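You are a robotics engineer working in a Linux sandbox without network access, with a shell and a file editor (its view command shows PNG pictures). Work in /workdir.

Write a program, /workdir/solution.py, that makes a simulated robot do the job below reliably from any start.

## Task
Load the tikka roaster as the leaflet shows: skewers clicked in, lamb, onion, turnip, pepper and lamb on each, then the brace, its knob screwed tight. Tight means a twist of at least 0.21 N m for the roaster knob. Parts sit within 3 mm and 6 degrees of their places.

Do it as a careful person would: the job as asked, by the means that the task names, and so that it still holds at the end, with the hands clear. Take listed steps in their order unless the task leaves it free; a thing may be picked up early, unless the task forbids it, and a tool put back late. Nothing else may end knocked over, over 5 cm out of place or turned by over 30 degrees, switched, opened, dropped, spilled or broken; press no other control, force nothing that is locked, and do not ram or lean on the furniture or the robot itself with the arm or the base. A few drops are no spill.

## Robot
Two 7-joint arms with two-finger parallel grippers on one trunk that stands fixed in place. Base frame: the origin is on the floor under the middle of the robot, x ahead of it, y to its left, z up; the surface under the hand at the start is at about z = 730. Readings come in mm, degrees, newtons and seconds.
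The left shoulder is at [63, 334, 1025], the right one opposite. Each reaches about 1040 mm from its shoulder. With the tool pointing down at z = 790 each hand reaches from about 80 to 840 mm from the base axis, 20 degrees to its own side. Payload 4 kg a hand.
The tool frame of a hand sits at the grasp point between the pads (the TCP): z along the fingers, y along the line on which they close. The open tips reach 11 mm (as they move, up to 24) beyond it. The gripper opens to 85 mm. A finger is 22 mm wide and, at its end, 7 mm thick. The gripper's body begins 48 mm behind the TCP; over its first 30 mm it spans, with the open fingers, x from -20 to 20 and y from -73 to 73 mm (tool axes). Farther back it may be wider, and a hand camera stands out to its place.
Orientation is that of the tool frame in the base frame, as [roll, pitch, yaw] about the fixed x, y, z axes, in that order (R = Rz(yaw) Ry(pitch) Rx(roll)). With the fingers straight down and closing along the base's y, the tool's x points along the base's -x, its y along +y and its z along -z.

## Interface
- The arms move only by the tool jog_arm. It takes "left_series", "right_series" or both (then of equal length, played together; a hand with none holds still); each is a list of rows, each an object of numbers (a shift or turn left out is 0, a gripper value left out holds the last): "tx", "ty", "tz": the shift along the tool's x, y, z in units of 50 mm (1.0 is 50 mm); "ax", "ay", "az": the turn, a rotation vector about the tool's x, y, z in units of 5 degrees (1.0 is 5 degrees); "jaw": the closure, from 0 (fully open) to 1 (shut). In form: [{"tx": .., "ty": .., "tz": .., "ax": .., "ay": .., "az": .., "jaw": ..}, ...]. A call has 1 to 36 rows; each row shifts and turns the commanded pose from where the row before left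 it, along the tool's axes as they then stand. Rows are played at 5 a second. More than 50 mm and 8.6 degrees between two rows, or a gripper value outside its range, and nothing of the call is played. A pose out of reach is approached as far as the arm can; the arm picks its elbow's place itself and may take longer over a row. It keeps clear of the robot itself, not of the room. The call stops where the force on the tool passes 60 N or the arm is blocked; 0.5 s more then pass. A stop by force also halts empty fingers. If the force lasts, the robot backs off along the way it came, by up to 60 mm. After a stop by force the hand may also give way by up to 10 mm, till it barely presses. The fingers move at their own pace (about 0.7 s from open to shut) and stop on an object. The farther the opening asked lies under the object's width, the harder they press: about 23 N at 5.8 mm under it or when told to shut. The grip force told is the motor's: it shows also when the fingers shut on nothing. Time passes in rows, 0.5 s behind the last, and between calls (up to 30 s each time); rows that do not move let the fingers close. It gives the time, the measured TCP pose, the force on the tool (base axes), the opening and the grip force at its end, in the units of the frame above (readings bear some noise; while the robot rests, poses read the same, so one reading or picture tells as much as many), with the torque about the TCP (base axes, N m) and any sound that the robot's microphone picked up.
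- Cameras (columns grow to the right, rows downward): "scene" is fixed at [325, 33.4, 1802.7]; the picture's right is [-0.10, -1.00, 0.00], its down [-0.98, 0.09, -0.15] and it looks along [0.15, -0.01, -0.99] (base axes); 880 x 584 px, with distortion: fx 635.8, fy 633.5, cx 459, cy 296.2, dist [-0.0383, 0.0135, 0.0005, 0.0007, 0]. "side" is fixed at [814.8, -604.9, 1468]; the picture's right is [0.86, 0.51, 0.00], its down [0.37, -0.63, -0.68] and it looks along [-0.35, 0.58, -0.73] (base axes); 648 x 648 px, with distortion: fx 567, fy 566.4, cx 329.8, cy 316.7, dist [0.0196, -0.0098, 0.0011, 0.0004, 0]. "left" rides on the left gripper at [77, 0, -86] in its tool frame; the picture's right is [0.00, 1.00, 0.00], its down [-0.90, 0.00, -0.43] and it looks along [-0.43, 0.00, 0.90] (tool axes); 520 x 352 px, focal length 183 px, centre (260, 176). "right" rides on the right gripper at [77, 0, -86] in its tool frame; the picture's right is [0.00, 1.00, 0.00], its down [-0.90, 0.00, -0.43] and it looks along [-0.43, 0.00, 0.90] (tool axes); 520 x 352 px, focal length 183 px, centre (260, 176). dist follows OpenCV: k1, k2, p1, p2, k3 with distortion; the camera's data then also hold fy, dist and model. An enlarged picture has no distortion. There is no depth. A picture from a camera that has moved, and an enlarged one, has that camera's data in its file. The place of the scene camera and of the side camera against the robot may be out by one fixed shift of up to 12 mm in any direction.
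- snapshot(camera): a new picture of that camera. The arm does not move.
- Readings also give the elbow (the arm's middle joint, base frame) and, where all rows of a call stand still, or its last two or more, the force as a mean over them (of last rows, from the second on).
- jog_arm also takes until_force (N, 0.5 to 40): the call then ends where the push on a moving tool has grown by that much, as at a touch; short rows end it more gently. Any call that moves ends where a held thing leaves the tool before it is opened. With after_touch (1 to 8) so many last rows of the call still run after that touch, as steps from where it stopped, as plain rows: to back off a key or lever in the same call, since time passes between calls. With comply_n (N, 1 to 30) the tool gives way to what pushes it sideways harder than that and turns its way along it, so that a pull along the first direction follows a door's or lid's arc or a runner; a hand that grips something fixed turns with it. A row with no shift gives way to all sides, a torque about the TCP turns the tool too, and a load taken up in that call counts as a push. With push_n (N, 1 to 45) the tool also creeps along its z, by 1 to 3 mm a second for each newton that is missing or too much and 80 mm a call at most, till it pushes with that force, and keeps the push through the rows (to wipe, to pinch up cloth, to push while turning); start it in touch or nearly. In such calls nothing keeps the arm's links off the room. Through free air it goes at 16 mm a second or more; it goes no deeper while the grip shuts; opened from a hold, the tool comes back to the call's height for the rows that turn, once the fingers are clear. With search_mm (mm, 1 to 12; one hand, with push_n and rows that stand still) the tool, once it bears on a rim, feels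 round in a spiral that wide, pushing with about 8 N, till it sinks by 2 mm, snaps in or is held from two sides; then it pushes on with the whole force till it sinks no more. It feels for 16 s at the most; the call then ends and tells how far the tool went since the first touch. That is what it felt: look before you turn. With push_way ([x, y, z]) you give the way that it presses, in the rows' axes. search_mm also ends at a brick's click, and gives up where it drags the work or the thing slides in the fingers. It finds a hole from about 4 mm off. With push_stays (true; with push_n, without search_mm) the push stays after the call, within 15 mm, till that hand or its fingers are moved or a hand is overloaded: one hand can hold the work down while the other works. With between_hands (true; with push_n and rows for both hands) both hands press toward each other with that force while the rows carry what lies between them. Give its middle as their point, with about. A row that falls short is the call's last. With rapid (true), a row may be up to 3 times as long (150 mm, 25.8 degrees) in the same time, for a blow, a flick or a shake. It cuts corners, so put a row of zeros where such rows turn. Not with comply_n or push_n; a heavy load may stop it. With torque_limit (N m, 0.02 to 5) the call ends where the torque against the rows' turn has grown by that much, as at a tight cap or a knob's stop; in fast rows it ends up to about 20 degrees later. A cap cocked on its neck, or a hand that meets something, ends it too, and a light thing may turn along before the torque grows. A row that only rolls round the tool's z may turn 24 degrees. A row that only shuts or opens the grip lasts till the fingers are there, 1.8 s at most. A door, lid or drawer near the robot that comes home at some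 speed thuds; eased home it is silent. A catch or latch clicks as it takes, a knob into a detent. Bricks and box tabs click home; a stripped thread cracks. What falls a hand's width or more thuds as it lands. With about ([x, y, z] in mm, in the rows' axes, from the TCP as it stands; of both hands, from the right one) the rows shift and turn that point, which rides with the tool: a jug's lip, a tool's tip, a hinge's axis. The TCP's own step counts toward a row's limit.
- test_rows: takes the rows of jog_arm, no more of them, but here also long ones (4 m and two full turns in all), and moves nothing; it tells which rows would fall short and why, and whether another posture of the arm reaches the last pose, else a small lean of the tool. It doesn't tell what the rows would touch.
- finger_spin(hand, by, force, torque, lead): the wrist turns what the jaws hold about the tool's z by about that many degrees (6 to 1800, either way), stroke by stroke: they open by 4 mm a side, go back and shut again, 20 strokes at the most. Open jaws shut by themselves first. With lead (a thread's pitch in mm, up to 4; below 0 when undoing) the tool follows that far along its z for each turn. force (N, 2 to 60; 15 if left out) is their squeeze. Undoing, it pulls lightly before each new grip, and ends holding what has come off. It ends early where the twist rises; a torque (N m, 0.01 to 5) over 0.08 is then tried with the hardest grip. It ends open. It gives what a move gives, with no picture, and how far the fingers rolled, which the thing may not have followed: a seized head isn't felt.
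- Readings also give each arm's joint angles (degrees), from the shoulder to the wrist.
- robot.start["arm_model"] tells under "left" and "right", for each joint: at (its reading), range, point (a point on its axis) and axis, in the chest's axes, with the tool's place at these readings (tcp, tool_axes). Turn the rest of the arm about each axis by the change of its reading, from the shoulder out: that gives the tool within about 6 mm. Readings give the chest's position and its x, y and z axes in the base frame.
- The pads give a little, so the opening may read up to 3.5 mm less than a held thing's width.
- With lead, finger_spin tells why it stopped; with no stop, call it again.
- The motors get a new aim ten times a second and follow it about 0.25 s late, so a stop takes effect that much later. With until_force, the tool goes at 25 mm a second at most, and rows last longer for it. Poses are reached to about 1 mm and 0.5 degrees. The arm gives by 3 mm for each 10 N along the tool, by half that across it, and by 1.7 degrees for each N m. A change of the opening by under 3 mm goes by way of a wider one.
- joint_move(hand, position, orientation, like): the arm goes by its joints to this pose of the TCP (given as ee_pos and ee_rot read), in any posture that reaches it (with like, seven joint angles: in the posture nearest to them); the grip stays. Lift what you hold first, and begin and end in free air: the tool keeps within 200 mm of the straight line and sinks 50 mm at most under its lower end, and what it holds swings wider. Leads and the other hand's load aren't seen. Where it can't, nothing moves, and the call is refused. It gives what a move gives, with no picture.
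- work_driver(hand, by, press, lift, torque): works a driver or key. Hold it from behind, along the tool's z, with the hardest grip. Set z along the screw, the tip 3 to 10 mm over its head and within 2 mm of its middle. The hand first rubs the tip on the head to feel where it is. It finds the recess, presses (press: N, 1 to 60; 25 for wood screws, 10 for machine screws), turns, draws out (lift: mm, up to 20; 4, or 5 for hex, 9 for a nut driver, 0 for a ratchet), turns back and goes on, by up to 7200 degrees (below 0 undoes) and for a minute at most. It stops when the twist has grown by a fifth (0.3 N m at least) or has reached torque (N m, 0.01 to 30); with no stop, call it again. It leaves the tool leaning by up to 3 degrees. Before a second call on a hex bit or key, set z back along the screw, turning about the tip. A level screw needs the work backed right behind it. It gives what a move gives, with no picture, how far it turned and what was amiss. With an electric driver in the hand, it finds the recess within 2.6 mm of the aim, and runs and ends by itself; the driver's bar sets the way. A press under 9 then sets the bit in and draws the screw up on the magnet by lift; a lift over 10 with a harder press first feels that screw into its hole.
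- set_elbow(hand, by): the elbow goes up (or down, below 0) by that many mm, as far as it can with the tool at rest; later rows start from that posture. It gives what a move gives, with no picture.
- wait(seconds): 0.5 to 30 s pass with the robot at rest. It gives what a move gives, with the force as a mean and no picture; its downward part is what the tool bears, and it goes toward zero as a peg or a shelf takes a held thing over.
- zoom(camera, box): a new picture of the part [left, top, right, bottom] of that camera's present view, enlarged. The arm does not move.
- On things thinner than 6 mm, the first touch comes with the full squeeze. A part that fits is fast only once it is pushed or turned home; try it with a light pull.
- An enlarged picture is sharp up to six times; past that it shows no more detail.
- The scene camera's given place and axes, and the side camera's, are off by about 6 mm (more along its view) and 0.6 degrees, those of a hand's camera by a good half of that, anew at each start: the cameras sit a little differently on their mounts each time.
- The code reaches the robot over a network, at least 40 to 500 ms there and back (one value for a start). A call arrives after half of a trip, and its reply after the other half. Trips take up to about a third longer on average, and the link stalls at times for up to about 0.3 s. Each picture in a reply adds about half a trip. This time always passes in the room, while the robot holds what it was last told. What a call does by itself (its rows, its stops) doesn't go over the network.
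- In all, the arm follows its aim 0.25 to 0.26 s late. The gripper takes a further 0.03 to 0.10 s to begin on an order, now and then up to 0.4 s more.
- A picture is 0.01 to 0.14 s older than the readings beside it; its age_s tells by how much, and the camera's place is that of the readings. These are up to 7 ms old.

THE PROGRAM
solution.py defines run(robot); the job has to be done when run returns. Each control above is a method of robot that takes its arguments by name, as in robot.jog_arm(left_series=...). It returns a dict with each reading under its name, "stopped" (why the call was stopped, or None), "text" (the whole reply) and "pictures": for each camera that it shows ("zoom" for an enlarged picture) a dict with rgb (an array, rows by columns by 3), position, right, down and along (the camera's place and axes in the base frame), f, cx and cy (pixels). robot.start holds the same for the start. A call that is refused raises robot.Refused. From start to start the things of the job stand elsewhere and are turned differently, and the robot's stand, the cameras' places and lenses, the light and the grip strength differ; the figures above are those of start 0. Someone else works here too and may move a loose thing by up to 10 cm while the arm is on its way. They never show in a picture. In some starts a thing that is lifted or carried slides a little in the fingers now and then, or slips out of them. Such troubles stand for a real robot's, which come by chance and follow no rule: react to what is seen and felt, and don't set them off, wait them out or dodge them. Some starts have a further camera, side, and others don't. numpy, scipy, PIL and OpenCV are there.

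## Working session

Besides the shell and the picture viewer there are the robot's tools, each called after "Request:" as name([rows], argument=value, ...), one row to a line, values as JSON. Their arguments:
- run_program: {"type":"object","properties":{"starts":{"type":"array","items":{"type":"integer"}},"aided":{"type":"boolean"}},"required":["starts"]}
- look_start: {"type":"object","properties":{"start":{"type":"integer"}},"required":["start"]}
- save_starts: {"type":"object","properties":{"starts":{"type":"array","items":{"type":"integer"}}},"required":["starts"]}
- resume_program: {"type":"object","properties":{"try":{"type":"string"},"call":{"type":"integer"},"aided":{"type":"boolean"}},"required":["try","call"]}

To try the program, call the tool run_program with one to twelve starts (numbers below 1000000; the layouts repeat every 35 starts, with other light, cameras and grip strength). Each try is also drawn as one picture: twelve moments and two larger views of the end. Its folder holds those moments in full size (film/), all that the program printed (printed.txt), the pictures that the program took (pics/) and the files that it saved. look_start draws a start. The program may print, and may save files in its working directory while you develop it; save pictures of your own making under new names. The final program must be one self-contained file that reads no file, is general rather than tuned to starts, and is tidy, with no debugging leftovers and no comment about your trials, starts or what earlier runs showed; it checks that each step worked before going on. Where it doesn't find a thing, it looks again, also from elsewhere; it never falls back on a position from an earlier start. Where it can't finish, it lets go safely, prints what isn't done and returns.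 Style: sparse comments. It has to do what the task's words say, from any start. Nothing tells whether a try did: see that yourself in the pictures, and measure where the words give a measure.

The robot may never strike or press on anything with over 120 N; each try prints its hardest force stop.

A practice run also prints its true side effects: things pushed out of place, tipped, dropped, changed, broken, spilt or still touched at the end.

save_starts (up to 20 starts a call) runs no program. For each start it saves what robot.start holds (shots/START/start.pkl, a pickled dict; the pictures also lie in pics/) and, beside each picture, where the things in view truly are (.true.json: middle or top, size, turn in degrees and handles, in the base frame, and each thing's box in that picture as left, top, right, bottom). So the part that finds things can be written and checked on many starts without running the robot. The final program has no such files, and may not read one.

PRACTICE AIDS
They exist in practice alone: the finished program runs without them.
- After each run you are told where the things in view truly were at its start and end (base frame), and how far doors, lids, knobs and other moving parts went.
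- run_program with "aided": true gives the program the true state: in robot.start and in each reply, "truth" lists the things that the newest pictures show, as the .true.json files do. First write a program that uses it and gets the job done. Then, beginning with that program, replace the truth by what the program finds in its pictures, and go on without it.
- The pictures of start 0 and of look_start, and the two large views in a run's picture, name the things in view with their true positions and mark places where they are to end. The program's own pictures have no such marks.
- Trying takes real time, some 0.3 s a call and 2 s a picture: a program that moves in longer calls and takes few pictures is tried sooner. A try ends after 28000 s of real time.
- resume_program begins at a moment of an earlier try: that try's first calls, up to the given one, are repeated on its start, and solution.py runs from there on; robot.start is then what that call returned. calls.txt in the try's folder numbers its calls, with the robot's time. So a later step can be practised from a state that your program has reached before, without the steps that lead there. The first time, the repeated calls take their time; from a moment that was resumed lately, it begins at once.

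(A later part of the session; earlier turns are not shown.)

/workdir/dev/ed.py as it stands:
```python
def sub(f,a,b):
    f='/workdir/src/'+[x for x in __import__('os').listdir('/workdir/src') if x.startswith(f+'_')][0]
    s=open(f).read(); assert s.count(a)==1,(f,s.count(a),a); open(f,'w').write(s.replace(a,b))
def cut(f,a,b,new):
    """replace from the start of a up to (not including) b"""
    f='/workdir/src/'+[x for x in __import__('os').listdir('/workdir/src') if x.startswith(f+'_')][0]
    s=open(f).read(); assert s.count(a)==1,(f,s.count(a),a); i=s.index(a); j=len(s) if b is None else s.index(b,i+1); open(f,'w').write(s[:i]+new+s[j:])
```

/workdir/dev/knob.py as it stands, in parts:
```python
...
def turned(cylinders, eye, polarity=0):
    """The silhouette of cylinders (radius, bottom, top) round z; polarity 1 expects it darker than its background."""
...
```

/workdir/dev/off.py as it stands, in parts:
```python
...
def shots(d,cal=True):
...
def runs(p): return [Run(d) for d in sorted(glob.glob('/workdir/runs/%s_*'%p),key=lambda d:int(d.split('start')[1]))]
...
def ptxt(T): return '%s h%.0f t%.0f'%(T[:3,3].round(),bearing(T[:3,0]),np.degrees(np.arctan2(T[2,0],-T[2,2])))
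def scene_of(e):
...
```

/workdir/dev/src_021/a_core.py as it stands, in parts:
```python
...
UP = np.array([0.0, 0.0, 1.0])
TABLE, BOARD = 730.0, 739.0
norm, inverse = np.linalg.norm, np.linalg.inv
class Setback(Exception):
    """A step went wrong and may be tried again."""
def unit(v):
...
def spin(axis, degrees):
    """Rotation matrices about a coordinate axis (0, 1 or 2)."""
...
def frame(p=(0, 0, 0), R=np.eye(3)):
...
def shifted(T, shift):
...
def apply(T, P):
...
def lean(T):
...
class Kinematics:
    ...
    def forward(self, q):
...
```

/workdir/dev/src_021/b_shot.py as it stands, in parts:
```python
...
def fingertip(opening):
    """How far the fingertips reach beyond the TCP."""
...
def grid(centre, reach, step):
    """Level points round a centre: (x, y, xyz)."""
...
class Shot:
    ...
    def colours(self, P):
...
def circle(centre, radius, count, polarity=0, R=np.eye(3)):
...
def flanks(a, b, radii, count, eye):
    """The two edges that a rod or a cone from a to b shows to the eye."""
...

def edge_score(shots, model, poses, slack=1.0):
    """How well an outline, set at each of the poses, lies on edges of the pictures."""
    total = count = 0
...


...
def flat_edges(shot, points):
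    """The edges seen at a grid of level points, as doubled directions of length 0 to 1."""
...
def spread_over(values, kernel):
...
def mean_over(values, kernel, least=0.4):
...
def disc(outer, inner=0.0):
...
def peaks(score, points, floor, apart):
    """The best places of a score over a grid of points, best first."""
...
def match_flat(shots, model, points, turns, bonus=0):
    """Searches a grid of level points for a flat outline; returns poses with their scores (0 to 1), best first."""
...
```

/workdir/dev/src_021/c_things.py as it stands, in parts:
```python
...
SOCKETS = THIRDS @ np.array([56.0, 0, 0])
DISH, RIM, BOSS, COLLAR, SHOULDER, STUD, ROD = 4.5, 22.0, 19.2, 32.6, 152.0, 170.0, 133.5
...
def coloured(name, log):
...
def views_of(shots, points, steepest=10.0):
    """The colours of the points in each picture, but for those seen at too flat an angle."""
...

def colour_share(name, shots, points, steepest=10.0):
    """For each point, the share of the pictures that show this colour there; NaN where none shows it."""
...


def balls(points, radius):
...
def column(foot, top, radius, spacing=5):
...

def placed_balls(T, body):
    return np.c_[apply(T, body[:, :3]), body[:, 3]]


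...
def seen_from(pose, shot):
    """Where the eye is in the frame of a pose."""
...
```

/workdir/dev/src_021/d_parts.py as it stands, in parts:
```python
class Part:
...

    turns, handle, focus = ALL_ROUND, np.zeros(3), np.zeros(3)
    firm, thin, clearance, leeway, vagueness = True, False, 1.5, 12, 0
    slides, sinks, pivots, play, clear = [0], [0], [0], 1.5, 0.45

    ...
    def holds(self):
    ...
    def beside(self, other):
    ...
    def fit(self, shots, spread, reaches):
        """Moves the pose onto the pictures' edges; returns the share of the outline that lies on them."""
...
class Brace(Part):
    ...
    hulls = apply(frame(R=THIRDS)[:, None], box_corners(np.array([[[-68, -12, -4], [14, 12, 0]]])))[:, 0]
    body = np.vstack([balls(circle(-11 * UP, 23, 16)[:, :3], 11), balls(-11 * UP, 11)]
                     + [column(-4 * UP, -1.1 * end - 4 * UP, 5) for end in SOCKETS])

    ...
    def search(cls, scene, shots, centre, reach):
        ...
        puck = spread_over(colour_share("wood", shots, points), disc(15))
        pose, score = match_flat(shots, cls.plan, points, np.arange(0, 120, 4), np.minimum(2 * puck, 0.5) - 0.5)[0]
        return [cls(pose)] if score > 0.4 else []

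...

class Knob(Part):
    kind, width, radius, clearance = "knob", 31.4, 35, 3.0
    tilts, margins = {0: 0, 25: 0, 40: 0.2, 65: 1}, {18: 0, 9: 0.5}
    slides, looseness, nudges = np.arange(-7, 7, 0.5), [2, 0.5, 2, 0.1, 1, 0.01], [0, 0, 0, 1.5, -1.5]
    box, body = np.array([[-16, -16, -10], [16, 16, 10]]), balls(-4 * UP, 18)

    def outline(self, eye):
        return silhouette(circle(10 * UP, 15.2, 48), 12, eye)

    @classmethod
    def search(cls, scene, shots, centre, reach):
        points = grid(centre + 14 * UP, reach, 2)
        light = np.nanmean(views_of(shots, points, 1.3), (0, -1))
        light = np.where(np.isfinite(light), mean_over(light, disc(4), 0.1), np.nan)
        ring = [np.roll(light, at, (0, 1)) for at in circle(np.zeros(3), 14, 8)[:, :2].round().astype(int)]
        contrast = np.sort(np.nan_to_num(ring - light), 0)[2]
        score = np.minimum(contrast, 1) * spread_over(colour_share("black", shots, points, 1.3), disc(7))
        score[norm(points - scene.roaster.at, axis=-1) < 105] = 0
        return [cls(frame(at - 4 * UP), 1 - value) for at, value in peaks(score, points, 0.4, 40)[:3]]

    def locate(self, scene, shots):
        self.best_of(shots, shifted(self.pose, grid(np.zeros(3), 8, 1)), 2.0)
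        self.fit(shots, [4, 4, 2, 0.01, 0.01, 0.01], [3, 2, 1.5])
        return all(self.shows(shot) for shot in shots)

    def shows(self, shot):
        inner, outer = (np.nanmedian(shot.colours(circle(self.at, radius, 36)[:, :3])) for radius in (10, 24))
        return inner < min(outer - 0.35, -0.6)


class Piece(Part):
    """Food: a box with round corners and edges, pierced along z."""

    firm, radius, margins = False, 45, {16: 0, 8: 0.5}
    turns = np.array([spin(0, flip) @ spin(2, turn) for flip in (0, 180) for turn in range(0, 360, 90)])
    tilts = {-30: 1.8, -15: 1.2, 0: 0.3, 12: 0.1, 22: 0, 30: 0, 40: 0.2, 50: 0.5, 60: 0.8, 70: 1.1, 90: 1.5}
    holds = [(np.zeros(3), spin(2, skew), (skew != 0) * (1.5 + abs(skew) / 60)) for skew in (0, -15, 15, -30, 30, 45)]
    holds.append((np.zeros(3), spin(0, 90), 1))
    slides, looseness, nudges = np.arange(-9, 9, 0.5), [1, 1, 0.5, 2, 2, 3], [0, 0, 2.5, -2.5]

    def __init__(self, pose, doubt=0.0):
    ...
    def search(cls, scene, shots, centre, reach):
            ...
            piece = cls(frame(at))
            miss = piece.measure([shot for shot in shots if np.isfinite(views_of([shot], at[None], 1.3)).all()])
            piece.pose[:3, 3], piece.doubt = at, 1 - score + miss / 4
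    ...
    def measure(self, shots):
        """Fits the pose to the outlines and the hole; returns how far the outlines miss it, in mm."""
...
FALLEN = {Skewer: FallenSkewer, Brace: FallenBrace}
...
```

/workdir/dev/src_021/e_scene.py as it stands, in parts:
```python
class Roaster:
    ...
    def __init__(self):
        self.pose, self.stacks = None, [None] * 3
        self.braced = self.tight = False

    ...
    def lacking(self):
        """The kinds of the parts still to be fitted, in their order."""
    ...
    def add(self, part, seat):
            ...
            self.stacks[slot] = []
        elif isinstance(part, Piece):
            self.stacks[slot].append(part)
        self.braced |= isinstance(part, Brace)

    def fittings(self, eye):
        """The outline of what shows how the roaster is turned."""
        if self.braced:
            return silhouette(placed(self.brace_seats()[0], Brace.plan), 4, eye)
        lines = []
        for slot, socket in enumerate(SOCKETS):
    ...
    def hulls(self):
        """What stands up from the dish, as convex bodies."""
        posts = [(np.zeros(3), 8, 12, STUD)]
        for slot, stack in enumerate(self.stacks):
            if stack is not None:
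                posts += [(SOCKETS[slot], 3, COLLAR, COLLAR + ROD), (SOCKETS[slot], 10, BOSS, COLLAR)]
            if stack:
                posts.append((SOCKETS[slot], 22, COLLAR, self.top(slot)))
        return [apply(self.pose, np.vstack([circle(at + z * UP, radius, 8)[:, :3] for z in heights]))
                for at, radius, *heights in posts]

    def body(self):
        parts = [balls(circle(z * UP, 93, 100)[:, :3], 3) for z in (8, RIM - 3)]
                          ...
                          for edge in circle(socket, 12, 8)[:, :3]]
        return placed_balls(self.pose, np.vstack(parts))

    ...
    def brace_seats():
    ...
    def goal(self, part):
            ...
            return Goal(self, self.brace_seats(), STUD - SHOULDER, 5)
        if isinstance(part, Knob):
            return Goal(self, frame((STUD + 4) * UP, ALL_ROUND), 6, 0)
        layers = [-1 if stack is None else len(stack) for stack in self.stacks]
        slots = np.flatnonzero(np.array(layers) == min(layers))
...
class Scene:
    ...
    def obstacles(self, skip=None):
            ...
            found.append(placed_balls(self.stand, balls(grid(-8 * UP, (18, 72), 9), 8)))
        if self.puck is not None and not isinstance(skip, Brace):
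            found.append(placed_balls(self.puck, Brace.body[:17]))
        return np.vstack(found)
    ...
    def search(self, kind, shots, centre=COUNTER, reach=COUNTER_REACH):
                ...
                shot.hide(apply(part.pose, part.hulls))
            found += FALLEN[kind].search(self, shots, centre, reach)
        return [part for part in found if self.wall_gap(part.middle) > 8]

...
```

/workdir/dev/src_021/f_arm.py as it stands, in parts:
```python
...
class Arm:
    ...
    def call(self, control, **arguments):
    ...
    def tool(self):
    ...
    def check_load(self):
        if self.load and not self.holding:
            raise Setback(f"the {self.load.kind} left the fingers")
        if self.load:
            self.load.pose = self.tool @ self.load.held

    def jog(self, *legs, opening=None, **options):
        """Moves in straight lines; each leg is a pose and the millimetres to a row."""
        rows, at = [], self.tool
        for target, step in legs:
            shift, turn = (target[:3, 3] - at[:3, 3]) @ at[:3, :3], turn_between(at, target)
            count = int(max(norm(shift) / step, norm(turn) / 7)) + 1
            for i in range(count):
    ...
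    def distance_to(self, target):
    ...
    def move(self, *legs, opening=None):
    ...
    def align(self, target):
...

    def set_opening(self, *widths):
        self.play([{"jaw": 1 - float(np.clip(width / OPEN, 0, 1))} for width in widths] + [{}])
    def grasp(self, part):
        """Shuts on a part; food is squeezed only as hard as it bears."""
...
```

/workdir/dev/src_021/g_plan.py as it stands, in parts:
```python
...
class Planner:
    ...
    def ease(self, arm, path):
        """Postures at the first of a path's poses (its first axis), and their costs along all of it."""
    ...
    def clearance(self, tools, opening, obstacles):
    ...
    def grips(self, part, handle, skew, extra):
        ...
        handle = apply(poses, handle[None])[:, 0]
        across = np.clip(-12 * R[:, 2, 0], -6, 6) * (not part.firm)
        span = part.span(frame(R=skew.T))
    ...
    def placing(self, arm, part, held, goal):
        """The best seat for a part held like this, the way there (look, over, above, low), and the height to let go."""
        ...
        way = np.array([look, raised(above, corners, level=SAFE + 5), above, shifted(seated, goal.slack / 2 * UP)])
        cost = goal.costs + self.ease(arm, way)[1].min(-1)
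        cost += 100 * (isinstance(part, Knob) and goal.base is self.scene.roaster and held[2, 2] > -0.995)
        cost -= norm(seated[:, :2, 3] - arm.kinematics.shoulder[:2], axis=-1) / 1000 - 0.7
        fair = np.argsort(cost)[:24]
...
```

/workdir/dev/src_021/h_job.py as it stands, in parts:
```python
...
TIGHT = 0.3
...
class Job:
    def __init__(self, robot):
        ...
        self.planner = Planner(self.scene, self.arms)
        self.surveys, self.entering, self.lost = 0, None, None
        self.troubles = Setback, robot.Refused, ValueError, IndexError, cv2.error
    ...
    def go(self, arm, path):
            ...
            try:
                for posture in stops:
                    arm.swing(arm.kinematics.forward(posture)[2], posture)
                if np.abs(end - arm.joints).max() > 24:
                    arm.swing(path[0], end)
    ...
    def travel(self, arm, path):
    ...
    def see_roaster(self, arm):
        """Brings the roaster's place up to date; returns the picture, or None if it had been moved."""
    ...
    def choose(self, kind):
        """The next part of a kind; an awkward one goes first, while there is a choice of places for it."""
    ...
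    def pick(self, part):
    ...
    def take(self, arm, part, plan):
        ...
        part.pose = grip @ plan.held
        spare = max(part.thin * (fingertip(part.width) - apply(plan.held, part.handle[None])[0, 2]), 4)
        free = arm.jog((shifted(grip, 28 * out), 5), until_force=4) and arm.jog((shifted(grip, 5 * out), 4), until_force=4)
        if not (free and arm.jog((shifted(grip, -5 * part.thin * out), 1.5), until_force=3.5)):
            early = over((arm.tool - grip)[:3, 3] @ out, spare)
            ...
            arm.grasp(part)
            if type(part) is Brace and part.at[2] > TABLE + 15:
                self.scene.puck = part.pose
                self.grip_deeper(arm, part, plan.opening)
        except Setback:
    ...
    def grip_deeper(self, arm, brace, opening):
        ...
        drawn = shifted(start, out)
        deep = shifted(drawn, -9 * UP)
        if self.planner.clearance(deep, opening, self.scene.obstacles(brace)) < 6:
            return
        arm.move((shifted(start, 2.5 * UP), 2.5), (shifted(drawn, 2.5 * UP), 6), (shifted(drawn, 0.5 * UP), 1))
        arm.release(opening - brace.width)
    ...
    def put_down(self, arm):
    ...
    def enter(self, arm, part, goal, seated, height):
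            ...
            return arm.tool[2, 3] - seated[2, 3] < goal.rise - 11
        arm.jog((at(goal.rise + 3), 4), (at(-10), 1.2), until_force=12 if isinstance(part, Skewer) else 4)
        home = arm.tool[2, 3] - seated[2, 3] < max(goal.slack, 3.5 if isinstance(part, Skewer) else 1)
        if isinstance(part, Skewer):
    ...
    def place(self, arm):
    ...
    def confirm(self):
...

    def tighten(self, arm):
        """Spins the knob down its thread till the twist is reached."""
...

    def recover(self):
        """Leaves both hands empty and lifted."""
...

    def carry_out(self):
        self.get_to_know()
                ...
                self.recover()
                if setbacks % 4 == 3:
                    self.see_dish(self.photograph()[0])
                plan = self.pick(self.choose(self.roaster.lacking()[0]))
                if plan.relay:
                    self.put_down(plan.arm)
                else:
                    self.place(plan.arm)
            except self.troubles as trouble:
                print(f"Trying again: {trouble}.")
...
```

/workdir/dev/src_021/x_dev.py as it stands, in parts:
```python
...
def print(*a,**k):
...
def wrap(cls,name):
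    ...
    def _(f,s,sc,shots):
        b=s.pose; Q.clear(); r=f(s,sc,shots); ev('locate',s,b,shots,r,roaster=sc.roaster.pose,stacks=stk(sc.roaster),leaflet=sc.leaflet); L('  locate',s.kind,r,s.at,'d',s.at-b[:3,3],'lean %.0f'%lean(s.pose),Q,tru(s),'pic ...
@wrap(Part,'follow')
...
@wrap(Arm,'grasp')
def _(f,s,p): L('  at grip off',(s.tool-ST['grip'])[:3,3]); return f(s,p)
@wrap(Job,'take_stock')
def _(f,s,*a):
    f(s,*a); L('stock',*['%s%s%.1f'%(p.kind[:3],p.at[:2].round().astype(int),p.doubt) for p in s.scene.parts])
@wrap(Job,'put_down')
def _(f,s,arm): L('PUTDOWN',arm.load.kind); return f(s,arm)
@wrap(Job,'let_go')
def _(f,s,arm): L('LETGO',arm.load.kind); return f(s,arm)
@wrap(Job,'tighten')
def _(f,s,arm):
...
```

View /workdir/v/a.png

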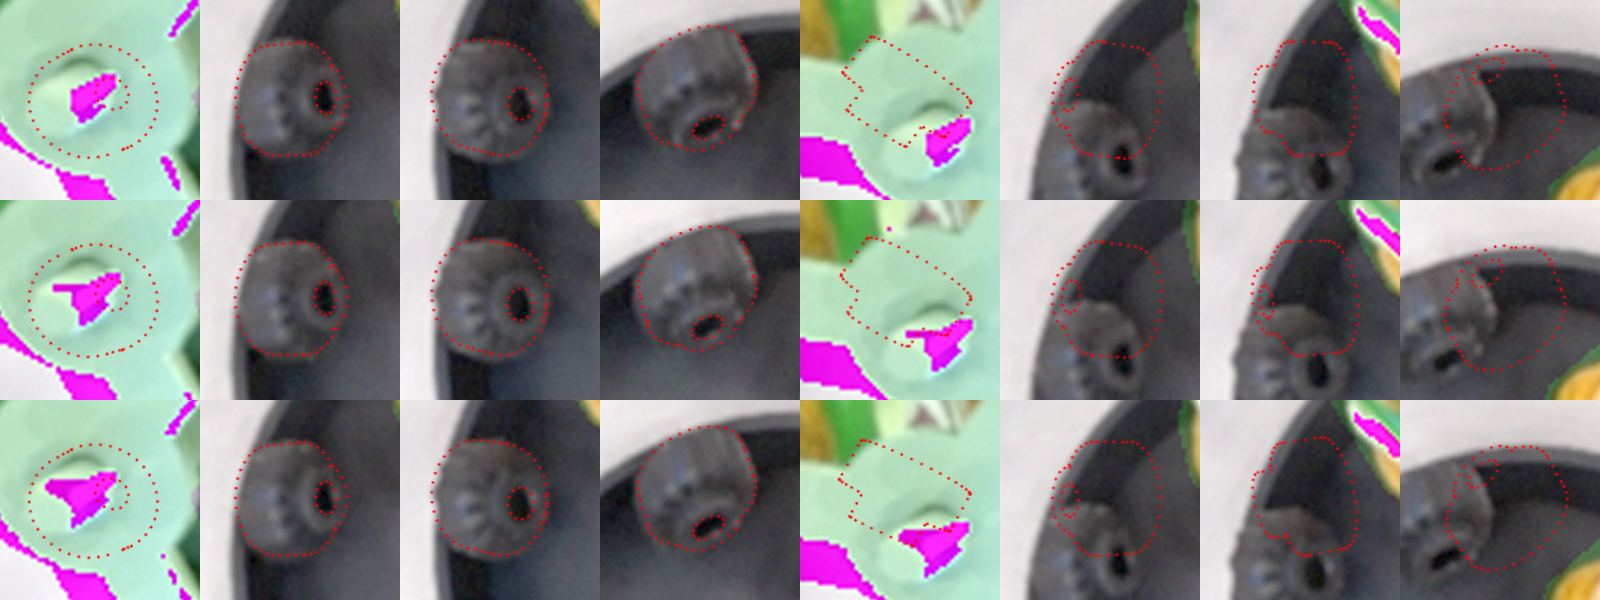

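```bash
cd /workdir/dev && python - <<'E'
from ed import *
sub('b','''def edge_score(''','''def turned(cylinders, eye):
    """The silhouette of cylinders (radius, bottom, top) round z; its other points are NaN."""
    model = []
    for radius, bottom, top in cylinders:
        model += [circle(z * UP, radius, int(2.4 * radius)) for z in (bottom, top)]
        model.append(flanks((bottom + 1.5) * UP, (top - 1.5) * UP, [radius], int(np.sqrt(1.5 * (top - bottom))), eye))
    model, (radius, bottom, top) = np.vstack(model), np.transpose(cylinders)
    sight = model[:, None, :3] + np.linspace(-24, 24, 24)[:, None] * unit(eye - model[:, None, :3])
    inside = (norm(sight[..., :2], axis=-1)[..., None] < radius - 0.1) & (sight[..., 2:] > bottom) & (sight[..., 2:] < top)
    model[inside.any((1, 2))] = np.nan
    return model


def edge_score(''')
sub('c','''def colour_share(''','''def showing(shots, point, steepest=1.3):
    return [shot for shot in shots if np.isfinite(views_of([shot], point[None], steepest)).all()]


def colour_share(''')
sub('d','''piece.measure([shot for shot in shots if np.isfinite(views_of([shot], at[None], 1.3)).all()])''','''piece.measure(showing(shots, at))''')
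sub('d','''firm, thin, clearance, leeway, vagueness = True, False, 1.5, 12, 0''','''firm, thin, clearance, off_centre, leeway, vagueness = True, False, 1.5, 0, 12, 0''')
sub('d','''    firm, radius, margins = False, 45, {16: 0, 8: 0.5}''','''    firm, radius, off_centre, margins = False, 45, 6, {16: 0, 8: 0.5}''')
cut('d','class Knob(Part):','class Piece(Part):','''class Knob(Part):
    """A fluted head on a hub; on a flat floor it stands on either end or on its rim."""

    kind, width, radius, handle, off_centre, vagueness = "knob", 31.4, 35, 3 * UP, 4.5, 2
    tilts = {0: 0, 12: 0, 25: 0.2, 40: 0.5, 52: 0.9, 65: 1.5, -52: 2.5, -125: 2, -135: 2, 145: 2.5, 90: 4, 180: 5}
    margins, nudges = {18: 0, 9: 0.5}, [0, 0, 0, 1.5, -1.5]
    slides, pivots, looseness = np.arange(-7, 7, 0.5), np.arange(-16, 17, 4), [2, 0.5, 2, 0.1, 3, 0.01]
    shape, box, body = [[15.2, -2, 10], [8.7, -10, -2]], np.array([[-16, -16, -10], [16, 16, 10]]), balls(0 * UP, 17)
    hulls = np.vstack([circle(z * UP, radius + 0.6, 24)[:, :3] for radius, *ends in shape for z in ends])[None]
    lies = np.array([spin(2, heading) @ spin(1, tilt) for tilt in range(0, 181, 18)
                     for heading in np.arange(0, 360, (10 if tilt == 90 else 18) / max(np.sin(np.radians(tilt)), 0.05))])

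    def outline(self, eye):
        bore = circle(-10 * UP, 4.3, 12, -1) * (1 if eye[2] < -0.4 * norm(eye) else np.nan)
        return np.vstack([turned(self.shape, eye), bore])

    @classmethod
    def search(cls, scene, shots, centre, reach):
        """Dark spots on the counter; failing those, spots in the dish with edges that run all ways."""
        points = grid(centre + 14 * UP, reach, 2)
        light = np.nanmean(views_of(shots, points, 1.3), (0, -1))
        light = np.where(np.isfinite(light), mean_over(light, disc(4), 0.1), np.nan)
        ring = [np.roll(light, at, (0, 1)) for at in circle(np.zeros(3), 14, 8)[:, :2].round().astype(int)]
        contrast = np.sort(np.nan_to_num(ring - light), 0)[3]
        dark = np.minimum(contrast, 1) * spread_over(colour_share("black", shots, points, 1.3), disc(7))
        dark[norm(points - scene.roaster.at, axis=-1) < 108] = 0

        dish, texture = grid(scene.roaster.at + 18 * UP, 100, 1), []
        for shot in shots:
            edges = np.where(coloured("black", views_of([shot], dish, 1)[0]), flat_edges(shot, dish), np.nan)
            strength, *direction = (spread_over(part, disc(14)) for part in (np.abs(edges), edges.real, edges.imag))
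            texture.append(np.where(np.isfinite(edges), strength - np.hypot(*direction), np.nan))
        texture = np.nansum(texture, 0) / np.maximum(np.isfinite(texture).sum(0), 2)
        texture[norm(dish - scene.roaster.at, axis=-1) > 86] = 0

        for spots in (peaks(dark, points, 0.4, 40), peaks(texture, dish, 0.3, 30)):
            knobs = [cls(frame(at)) for at, _ in spots[:3]]
            knobs = [knob for knob in knobs if knob.locate(scene, showing(shots, knob.at))]
            if knobs:
                break
        return knobs

    def likeness(self, shots, poses, slack):
        """Rates poses that are turned alike by the silhouette and, where that faces the eye, by the dark bore."""
        scores = []
        for shot in shots:
            eye = seen_from(poses[len(poses) // 2], shot)
            rim = turned(self.shape, eye)
            light = shot.colours(apply(poses, np.vstack([-10 * UP, circle(-10 * UP, 6.6, 8)[:, :3]]))).mean(-1)
            bore = np.nan_to_num(np.tanh((np.sort(light[:, 1:])[:, 1] - light[:, 0]) / 0.2) - 0.3)
            scores.append(edge_score([shot], rim[np.isfinite(rim[:, 0])], poses, slack)
                          + 0.3 * (eye[2] < -0.4 * norm(eye)) * bore)
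        return np.mean(scores, 0)

    def locate(self, scene, shots):
        if not shots:
            return False
        in_dish = scene.roaster.holds(self.at)
        board = np.nanmean(colour_share("board", shots, circle(np.r_[self.at[:2], BOARD], 26, 36)[:, :3]))
        self.floors = [TABLE + DISH] if in_dish else [TABLE] * int(not board > 0.7) + [BOARD] * int(board > 0.3)
        spots = (grid(self.at * [1, 1, 0], 10, 2)[..., None, :] + np.outer(self.floors, UP)).reshape(-1, 3)
        found = []
        for R in self.lies:
            if in_dish or lean(R).round() % 90 == 0:
                poses = frame(spots - (self.hulls @ R[2]).min() * UP, R)
                poses = shifted(poses[self.likeness(shots, poses, 1.2).argmax()], grid(0 * UP, 1.5, 0.75).reshape(-1, 3))
                scores = self.likeness(shots, poses, 0.5) + 0.04 * (lean(R) < 1)
                found.append((scores.max(), poses[scores.argmax()]))
        score, self.pose = max(found, key=lambda pair: pair[0])
        quality = self.fit(shots, [2, 2, 1] + [8 if in_dish else 0.01] * 2 + [0.01], [2, 1.5])
        self.doubt = 1 - min(score, quality)
        return score > 0.55 and quality > 0.4 and self.shows(shots[-1])

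    def shows(self, shot):
        return np.nanmean(colour_share("black", [shot], grid(self.at, 7, 1))) > 0.7


''')
sub('d','''        pose, score = match_flat(shots, cls.plan, points, np.arange(0, 120, 4), np.minimum(2 * puck, 0.5) - 0.5)[0]
        return [cls(pose)] if score > 0.4 else []''','''        pose, score = match_flat(shots, cls.plan, points, np.arange(0, 120, 4), np.minimum(2 * puck, 0.5) - 0.5)[0]
        return [cls(pose)] if score > 0.4 and scene.puck is None else []''')
sub('d','''    body = np.vstack([balls(circle(-11 * UP, 23, 16)[:, :3], 11), balls(-11 * UP, 11)]
                     + [column(-4 * UP, -1.1 * end - 4 * UP, 5) for end in SOCKETS])''','''    body = np.vstack([column(-4 * UP, -1.1 * end - 4 * UP, 6) for end in SOCKETS])''')
sub('c','''def placed_balls(''','''PUCK = np.vstack([balls(circle(z * UP, radius, 24)[:, :3], 6) for z in (-10, -17) for radius in (9, 18, 27)])


def placed_balls(''')
sub('e','''        if self.puck is not None and not isinstance(skip, Brace):
            found.append(placed_balls(self.puck, Brace.body[:17]))''','''        pucks = [part.pose for part in self.parts if isinstance(part, Brace) and part is not skip]
        found += [placed_balls(pose, PUCK) for pose in (pucks if self.puck is None else [self.puck])]''')
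sub('e','''        self.pose, self.stacks = None, [None] * 3
''','''        self.pose, self.stacks, self.knob = None, [None] * 3, None
''')
sub('e','''        self.braced |= isinstance(part, Brace)''','''        elif isinstance(part, Brace):
            self.braced = True
        else:
            self.knob = part''')
sub('e','''        posts = [(np.zeros(3), 8, 12, STUD)]
        for slot, stack in enumerate(self.stacks):
            if stack is not None:
                posts += [(SOCKETS[slot], 3, COLLAR, COLLAR + ROD), (SOCKETS[slot], 10, BOSS, COLLAR)]
            if stack:
                posts.append((SOCKETS[slot], 22, COLLAR, self.top(slot)))
        return [apply(self.pose, np.vstack([circle(at + z * UP, radius, 8)[:, :3] for z in heights]))
                for at, radius, *heights in posts]''','''        posts = [(np.zeros(3), 8, 12, STUD)]
        for slot, stack in enumerate(self.stacks):
            if stack is not None:
                posts += [(SOCKETS[slot], 3, COLLAR, COLLAR + ROD), (SOCKETS[slot], 11, DISH, COLLAR)]
            if stack:
                posts.append((SOCKETS[slot], 22, COLLAR, self.top(slot)))
        hulls = [np.vstack([circle(at + z * UP, radius, 8)[:, :3] for z in heights]) for at, radius, *heights in posts]
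        if self.braced:
            hulls += list(apply(self.brace_seats()[0], Brace.hulls))
        return [apply(self.pose, hull) for hull in hulls]''')
sub('e','''        return placed_balls(self.pose, np.vstack(parts))''','''        if self.braced:
            parts.append(placed_balls(self.brace_seats()[0], Brace.body))
        return placed_balls(self.pose, np.vstack(parts))''')
sub('e','''            found += FALLEN[kind].search(self, shots, centre, reach)
''','''            fallen = FALLEN[kind].search(self, shots, centre, reach)
            found = fallen + [part for part in found if not any(part.beside(other) for other in fallen)]
''')
sub('e','''        if isinstance(part, Piece):
            ways += [(spin(0, 90) @ turn, 2) for turn in part.turns[:4]]''','''        if isinstance(part, (Piece, Knob)):
            ways += [(spin(0, 90) @ turn, 2) for turn in part.turns if turn[2, 2] > 0]''')
sub('f','''        if self.load and not self.holding:
            raise Setback(f"the {self.load.kind} left the fingers")
        if self.load:
            self.load.pose = self.tool @ self.load.held
''','''        if self.load:
            self.load.pose = self.tool @ self.load.held
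            if not self.holding:
                raise Setback(f"the {self.load.kind} left the fingers")
''')
sub('f','''        """Moves in straight lines; each leg is a pose and the millimetres to a row."""
        rows, at = [], self.tool
''','''        """Moves in straight lines; each leg is a pose and the millimetres to a row. What could roll off goes slowly."""
        rows, at, most = [], self.tool, 20 if self.load and self.load.firm else 45
''')
sub('f','''max(norm(shift) / step,''','''max(norm(shift) / min(step, most),''')
sub('g','''np.clip(-12 * R[:, 2, 0], -6, 6) * (not part.firm)''','''np.clip(-12 * R[:, 2, 0], -part.off_centre, part.off_centre)''')
sub('g','''        cost = goal.costs + self.ease(arm, way)[1].min(-1)
        cost += 100 * (isinstance(part, Knob) and goal.base is self.scene.roaster and held[2, 2] > -0.995)
''','''        cost = goal.costs + self.ease(arm, way)[1].min(-1) + (R[:, 2, 1] / 0.35) ** 2
''')
sub('h','''            try:
                for posture in stops:
''','''            try:
                if arm.load and arm.load.firm and not roundabout:
                    arm.glide([*stops, end])
                    stops = []
                for posture in stops:
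''')
sub('f','''    def set_opening(''','''    def glide(self, postures):
        """Follows the way that the joints would take through these postures, at a jog's pace."""
        way = [np.linspace(a, b, int(np.abs(b - a).max() / 10) + 2)[1:] for a, b in zip([self.joints, *postures], postures)]
        self.jog(*[(tool, 45) for tool in self.kinematics.forward(np.vstack(way))[2]])

    def set_opening(''')
sub('h','''        spare = max(part.thin * (fingertip(part.width) - apply(plan.held, part.handle[None])[0, 2]), 4)
''','''        overlap = fingertip(part.width) - apply(plan.held, part.handle[None])[0, 2]
        spare, further = max(part.thin * overlap, 4), 5 * (part.thin and overlap < 12)
''')
sub('h','''shifted(grip, -5 * part.thin * out)''','''shifted(grip, -further * out)''')
sub('h','''            if type(part) is Brace and part.at[2] > TABLE + 15:
                self.scene.puck = part.pose
                self.grip_deeper''','''            if isinstance(part, Brace) and self.scene.puck is None and part.at[2] > TABLE + 15:
                self.grip_deeper''')
sub('h','''        deep = shifted(drawn, -9 * UP)
        if self.planner.clearance(deep, opening, self.scene.obstacles(brace)) < 6:
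            return
''','''        deep = shifted(drawn, -12 * UP)
        room = self.planner.clearance(deep, opening, self.scene.obstacles(brace))
        self.scene.puck = brace.pose
        if room < 6:
            return
''')
sub('h','''until_force=12 if isinstance(part, Skewer) else 4)
        home = arm.tool[2, 3] - seated[2, 3] < max(goal.slack, 3.5 if isinstance(part, Skewer) else 1)''','''until_force=4 if isinstance(part, Brace) else 12)
        home = arm.tool[2, 3] - seated[2, 3] < max(goal.slack, 3.5 if isinstance(part, Skewer) else 1.5)''')
sub('h','''                if isinstance(part, Knob):
                    return self.tighten(arm)
''','')
cut('h','    def tighten(','    def recover(','''    def tighten(self, knob):
        """Takes the knob on its stud from straight above and spins it down till the twist is reached."""
        held, goal = frame(16.5 * UP, spin(0, 180)), self.roaster.goal(knob)
        plans = {arm: self.planner.placing(arm, knob, held, goal) for arm in self.arms}
        arm = min(plans, key=lambda arm: plans[arm].cost + arm.resting)
        self.travel(arm, plans[arm].path)
        if self.see_roaster(arm) is None:
            raise Setback("the roaster has been moved")
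        self.scene.parts.append(knob)
        self.roaster.knob, self.entering = None, (arm, knob, plans[arm])
        knob.pose = self.roaster.pose @ plans[arm].seat
        grip = knob.pose @ inverse(held)
        arm.way_out = [shifted(grip, 30 * UP)]
        arm.move((arm.way_out[0], 30), opening=50)
        arm.align(arm.way_out[0])
        if not arm.jog((grip, 3), until_force=4):
            raise Setback("a finger met something beside the knob")
        arm.grasp(knob)
        arm.load = None
        for _ in range(6):
            stopped = arm.call("finger_spin", hand=arm.name, by=1800, force=15, torque=TIGHT, lead=1.25)["stopped"]
            if stopped:
                break
        self.screwed += (grip - arm.tool)[2, 3]
        arm.set_opening(50)
        if "torque" not in (stopped or "") or self.screwed < 2:
            raise Setback("the knob didn't come tight")
        self.roaster.tight = self.confirm()

''')
sub('h','''        self.surveys, self.entering, self.lost = 0, None, None''','''        self.surveys, self.screwed, self.entering, self.lost = 0, 0, None, None''')
sub('h','''                plan = self.pick(self.choose(self.roaster.lacking()[0]))
                if plan.relay:
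                    self.put_down(plan.arm)
                else:
                    self.place(plan.arm)
''','''                self.advance()
''')
sub('h','''    def carry_out(self):''','''    def advance(self):
        if self.roaster.knob:
            return self.tighten(self.roaster.knob)
        plan = self.pick(self.choose(self.roaster.lacking()[0]))
        if plan.relay:
            self.put_down(plan.arm)
        else:
            self.place(plan.arm)

    def carry_out(self):''')
sub('h','''                if setbacks % 4 == 3:''','''                if setbacks % 4 == 3:''')
sub('x','''def _(f,s,arm):
    z=arm.tool[2,3]
    try: return f(s,arm)
    finally: L('  tighten',s.roaster.tight,'%.1f %.1f'%(z,arm.tool[2,3]))''','''def _(f,s,k):
    try: return f(s,k)
    finally: L('  tighten',s.roaster.tight,'%.1f'%s.screwed)''')
sub('x','''def _(f,s,p): L('  at grip off',(s.tool-ST['grip'])[:3,3]); return f(s,p)''','''def _(f,s,p): L('  at grip off',(s.tool-ST['grip'])[:3,3]); return f(s,p)
@wrap(Arm,'glide')
def _(f,s,P):
    q=s.joints; f(s,P); L('  glide',len(P),'dq %.0f off %.0f miss %.1f'%(abs(P[-1]-q).max(),abs(P[-1]-s.joints).max(),s.distance_to(s.kinematics.forward(P[-1])[2])),ptxt(s.tool))''')
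sub('x','''        b=s.pose; Q.clear(); r=f(s,sc,shots); ev(''','''        if not shots: return f(s,sc,shots)
        b=s.pose; Q.clear(); r=f(s,sc,shots); Q.append(round(float(s.doubt),2)); ev(''')
E
cat > k3.py <<'E'
from off import *
# knob search on first surveys and on later look-ups
for r in runs(sys.argv[1]):
    cal=[e for e in r.EV if e['name']=='cal']; loc=[e for e in r.EV if e['name']=='locate']; kn=[e for e in loc if e['kind']=='Knob']
    if not loc: continue
    last={x['hand']:x['mount'] for x in r.SH}
    def sh(i):
        r.SH[i]['mount']=last[r.SH[i]['hand']]; return r.shot(i,hide=False)
    sc=scene_of(dict(loc[0],wall=frame([0,490,730]))); sc.roaster.pose=cal[-1]['after']; S=[sh(i) for i in range(12) if i%3]
    t=time.time(); F=sc.search(Knob,S); t=time.time()-t
    out=['%s l%.0f d%.2f'%(p.at.round(1),lean(p.pose),p.doubt) for p in F]
    for e in kn[:2]:
        k=Knob(e['before']); t1=time.time(); ok=k.locate(scene_of(e),[r.shot(i) for i in e['shots']]); out.append('| %s %s l%.0f d%.2f'%(ok,(k.at-e['after'][:3,3]).round(1),lean(k.pose),k.doubt))
    print(r.name,'%.1fs'%t,*out)
E
export OMP_NUM_THREADS=1 OPENBLAS_NUM_THREADS=1; (python k3.py 021 > /tmp/k1 2>&1 & python k3.py 019 > /tmp/k2 2>&1; wait); cat /tmp/k1 /tmp/k2
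```

```text
9 3.3s [687.7 239.4 740.4] l0 d0.24 [ 472.  -362.6  745.2] l90 d0.56 | True [0.2 0.1 0.3] l0 d0.27 | True [ 0.6 -0.2  0.7] l0 d0.20
14 1.6s [724.7 142.2 740.4] l0 d0.19 | True [0.1 0.2 0.8] l0 d0.21 | True [-0.1  0.1  0.9] l0 d0.21
15 2.5s [834.5 272.1 739.7] l0 d0.28 | True [-0.1  0.1  0.3] l0 d0.32 | True [ 0.  -0.1  0.2] l0 d0.25
17 1.7s [720.7 155.5 739.8] l0 d0.15 | True [-0.1  0.3 -0.6] l0 d0.23 | True [-0.1  0.2 -0.7] l0 d0.22
20 2.1s [732.  119.7 739.1] l0 d0.24 | True [ 0.1 -0.  -0.2] l0 d0.22 | True [ 0.  -0.1  0. ] l0 d0.20
22 1.6s [ 472.  -360.8  746.2] l90 d0.56 | True [-0.3 -0.1  0.9] l0 d0.20 | True [-0.   0.1  1. ] l0 d0.19
23 1.6s [826.8 409.3 746. ] l90 d0.54 | True [-0.  -0.1  0.3] l0 d0.23 | True [-0.1 -0.1  0.4] l0 d0.19
27 2.5s [715.5 181.6 739.7] l0 d0.21 [ 470.5 -361.4  745.8] l90 d0.57 | True [ 0.1  0.2 -0.1] l0 d0.26 | True [0.1 0.2 0.2] l0 d0.20
28 1.8s [749.1 407.8 739.9] l0 d0.22 | True [0.  0.1 0.5] l0 d0.21 | True [-0.1  0.   0.9] l0 d0.21
30 2.9s [677.9 226.9 740.1] l0 d0.27 | True [0.6 0.2 0.8] l0 d0.30 | True [0.4 0.2 0.8] l0 d0.24
32 2.1s [829.  282.2 739.6] l0 d0.34 | True [-0.1 -0.2  0. ] l0 d0.27 | True [ 0.3 -0.3 -0.4] l0 d0.26
33 1.8s [731.7  50.2 739.4] l0 d0.31
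0 3.1s [754.3 414.3 740. ] l0 d0.26 | True [ 0.1 -0.1  0.4] l0 d0.24 | True [ 0.1 -0.1  0.9] l0 d0.24
2 1.9s [738.6 197.1 739.3] l0 d0.23 | True [-0.2 -0.1  0.4] l0 d0.28 | True [-0.   0.   0.8] l0 d0.20
4 1.7s [363.9 146.9 739.9] l0 d0.14 | True [ 0.4 -0.   0.9] l0 d0.23 | True [ 0.4 -0.1  1. ] l0 d0.25
5 2.1s [718.4 154.4 739.4] l0 d0.42
6 2.4s [736.3 229.6 739.7] l0 d0.30
11 1.4s [670.6 417.8 740.1] l0 d0.20
12 2.0s [325.8 161.2 739.8] l0 d0.16
14 2.0s [724.7 142.2 739.6] l0 d0.21
19 1.7s [695.3  -5.5 739.5] l0 d0.20 | True [ 0.1 -0.  -0.6] l0 d0.21 | True [ 0.1  0.1 -0.6] l0 d0.23
22 1.8s [794.5 402.9 746.7] l90 d0.49
31 2.7s [716.4 268.2 739.3] l0 d0.32 [ 635.  -411.5  740. ] l0 d0.55 | True [0.5 0.3 0.2] l0 d0.30 | True [0.2 0.  0.1] l0 d0.21
34 3.1s [704.1 261.2 739. ] l0 d0.41 | True [0.3 0.1 0.3] l0 d0.22 | True [0.6 0.1 0.7] l0 d0.25
```

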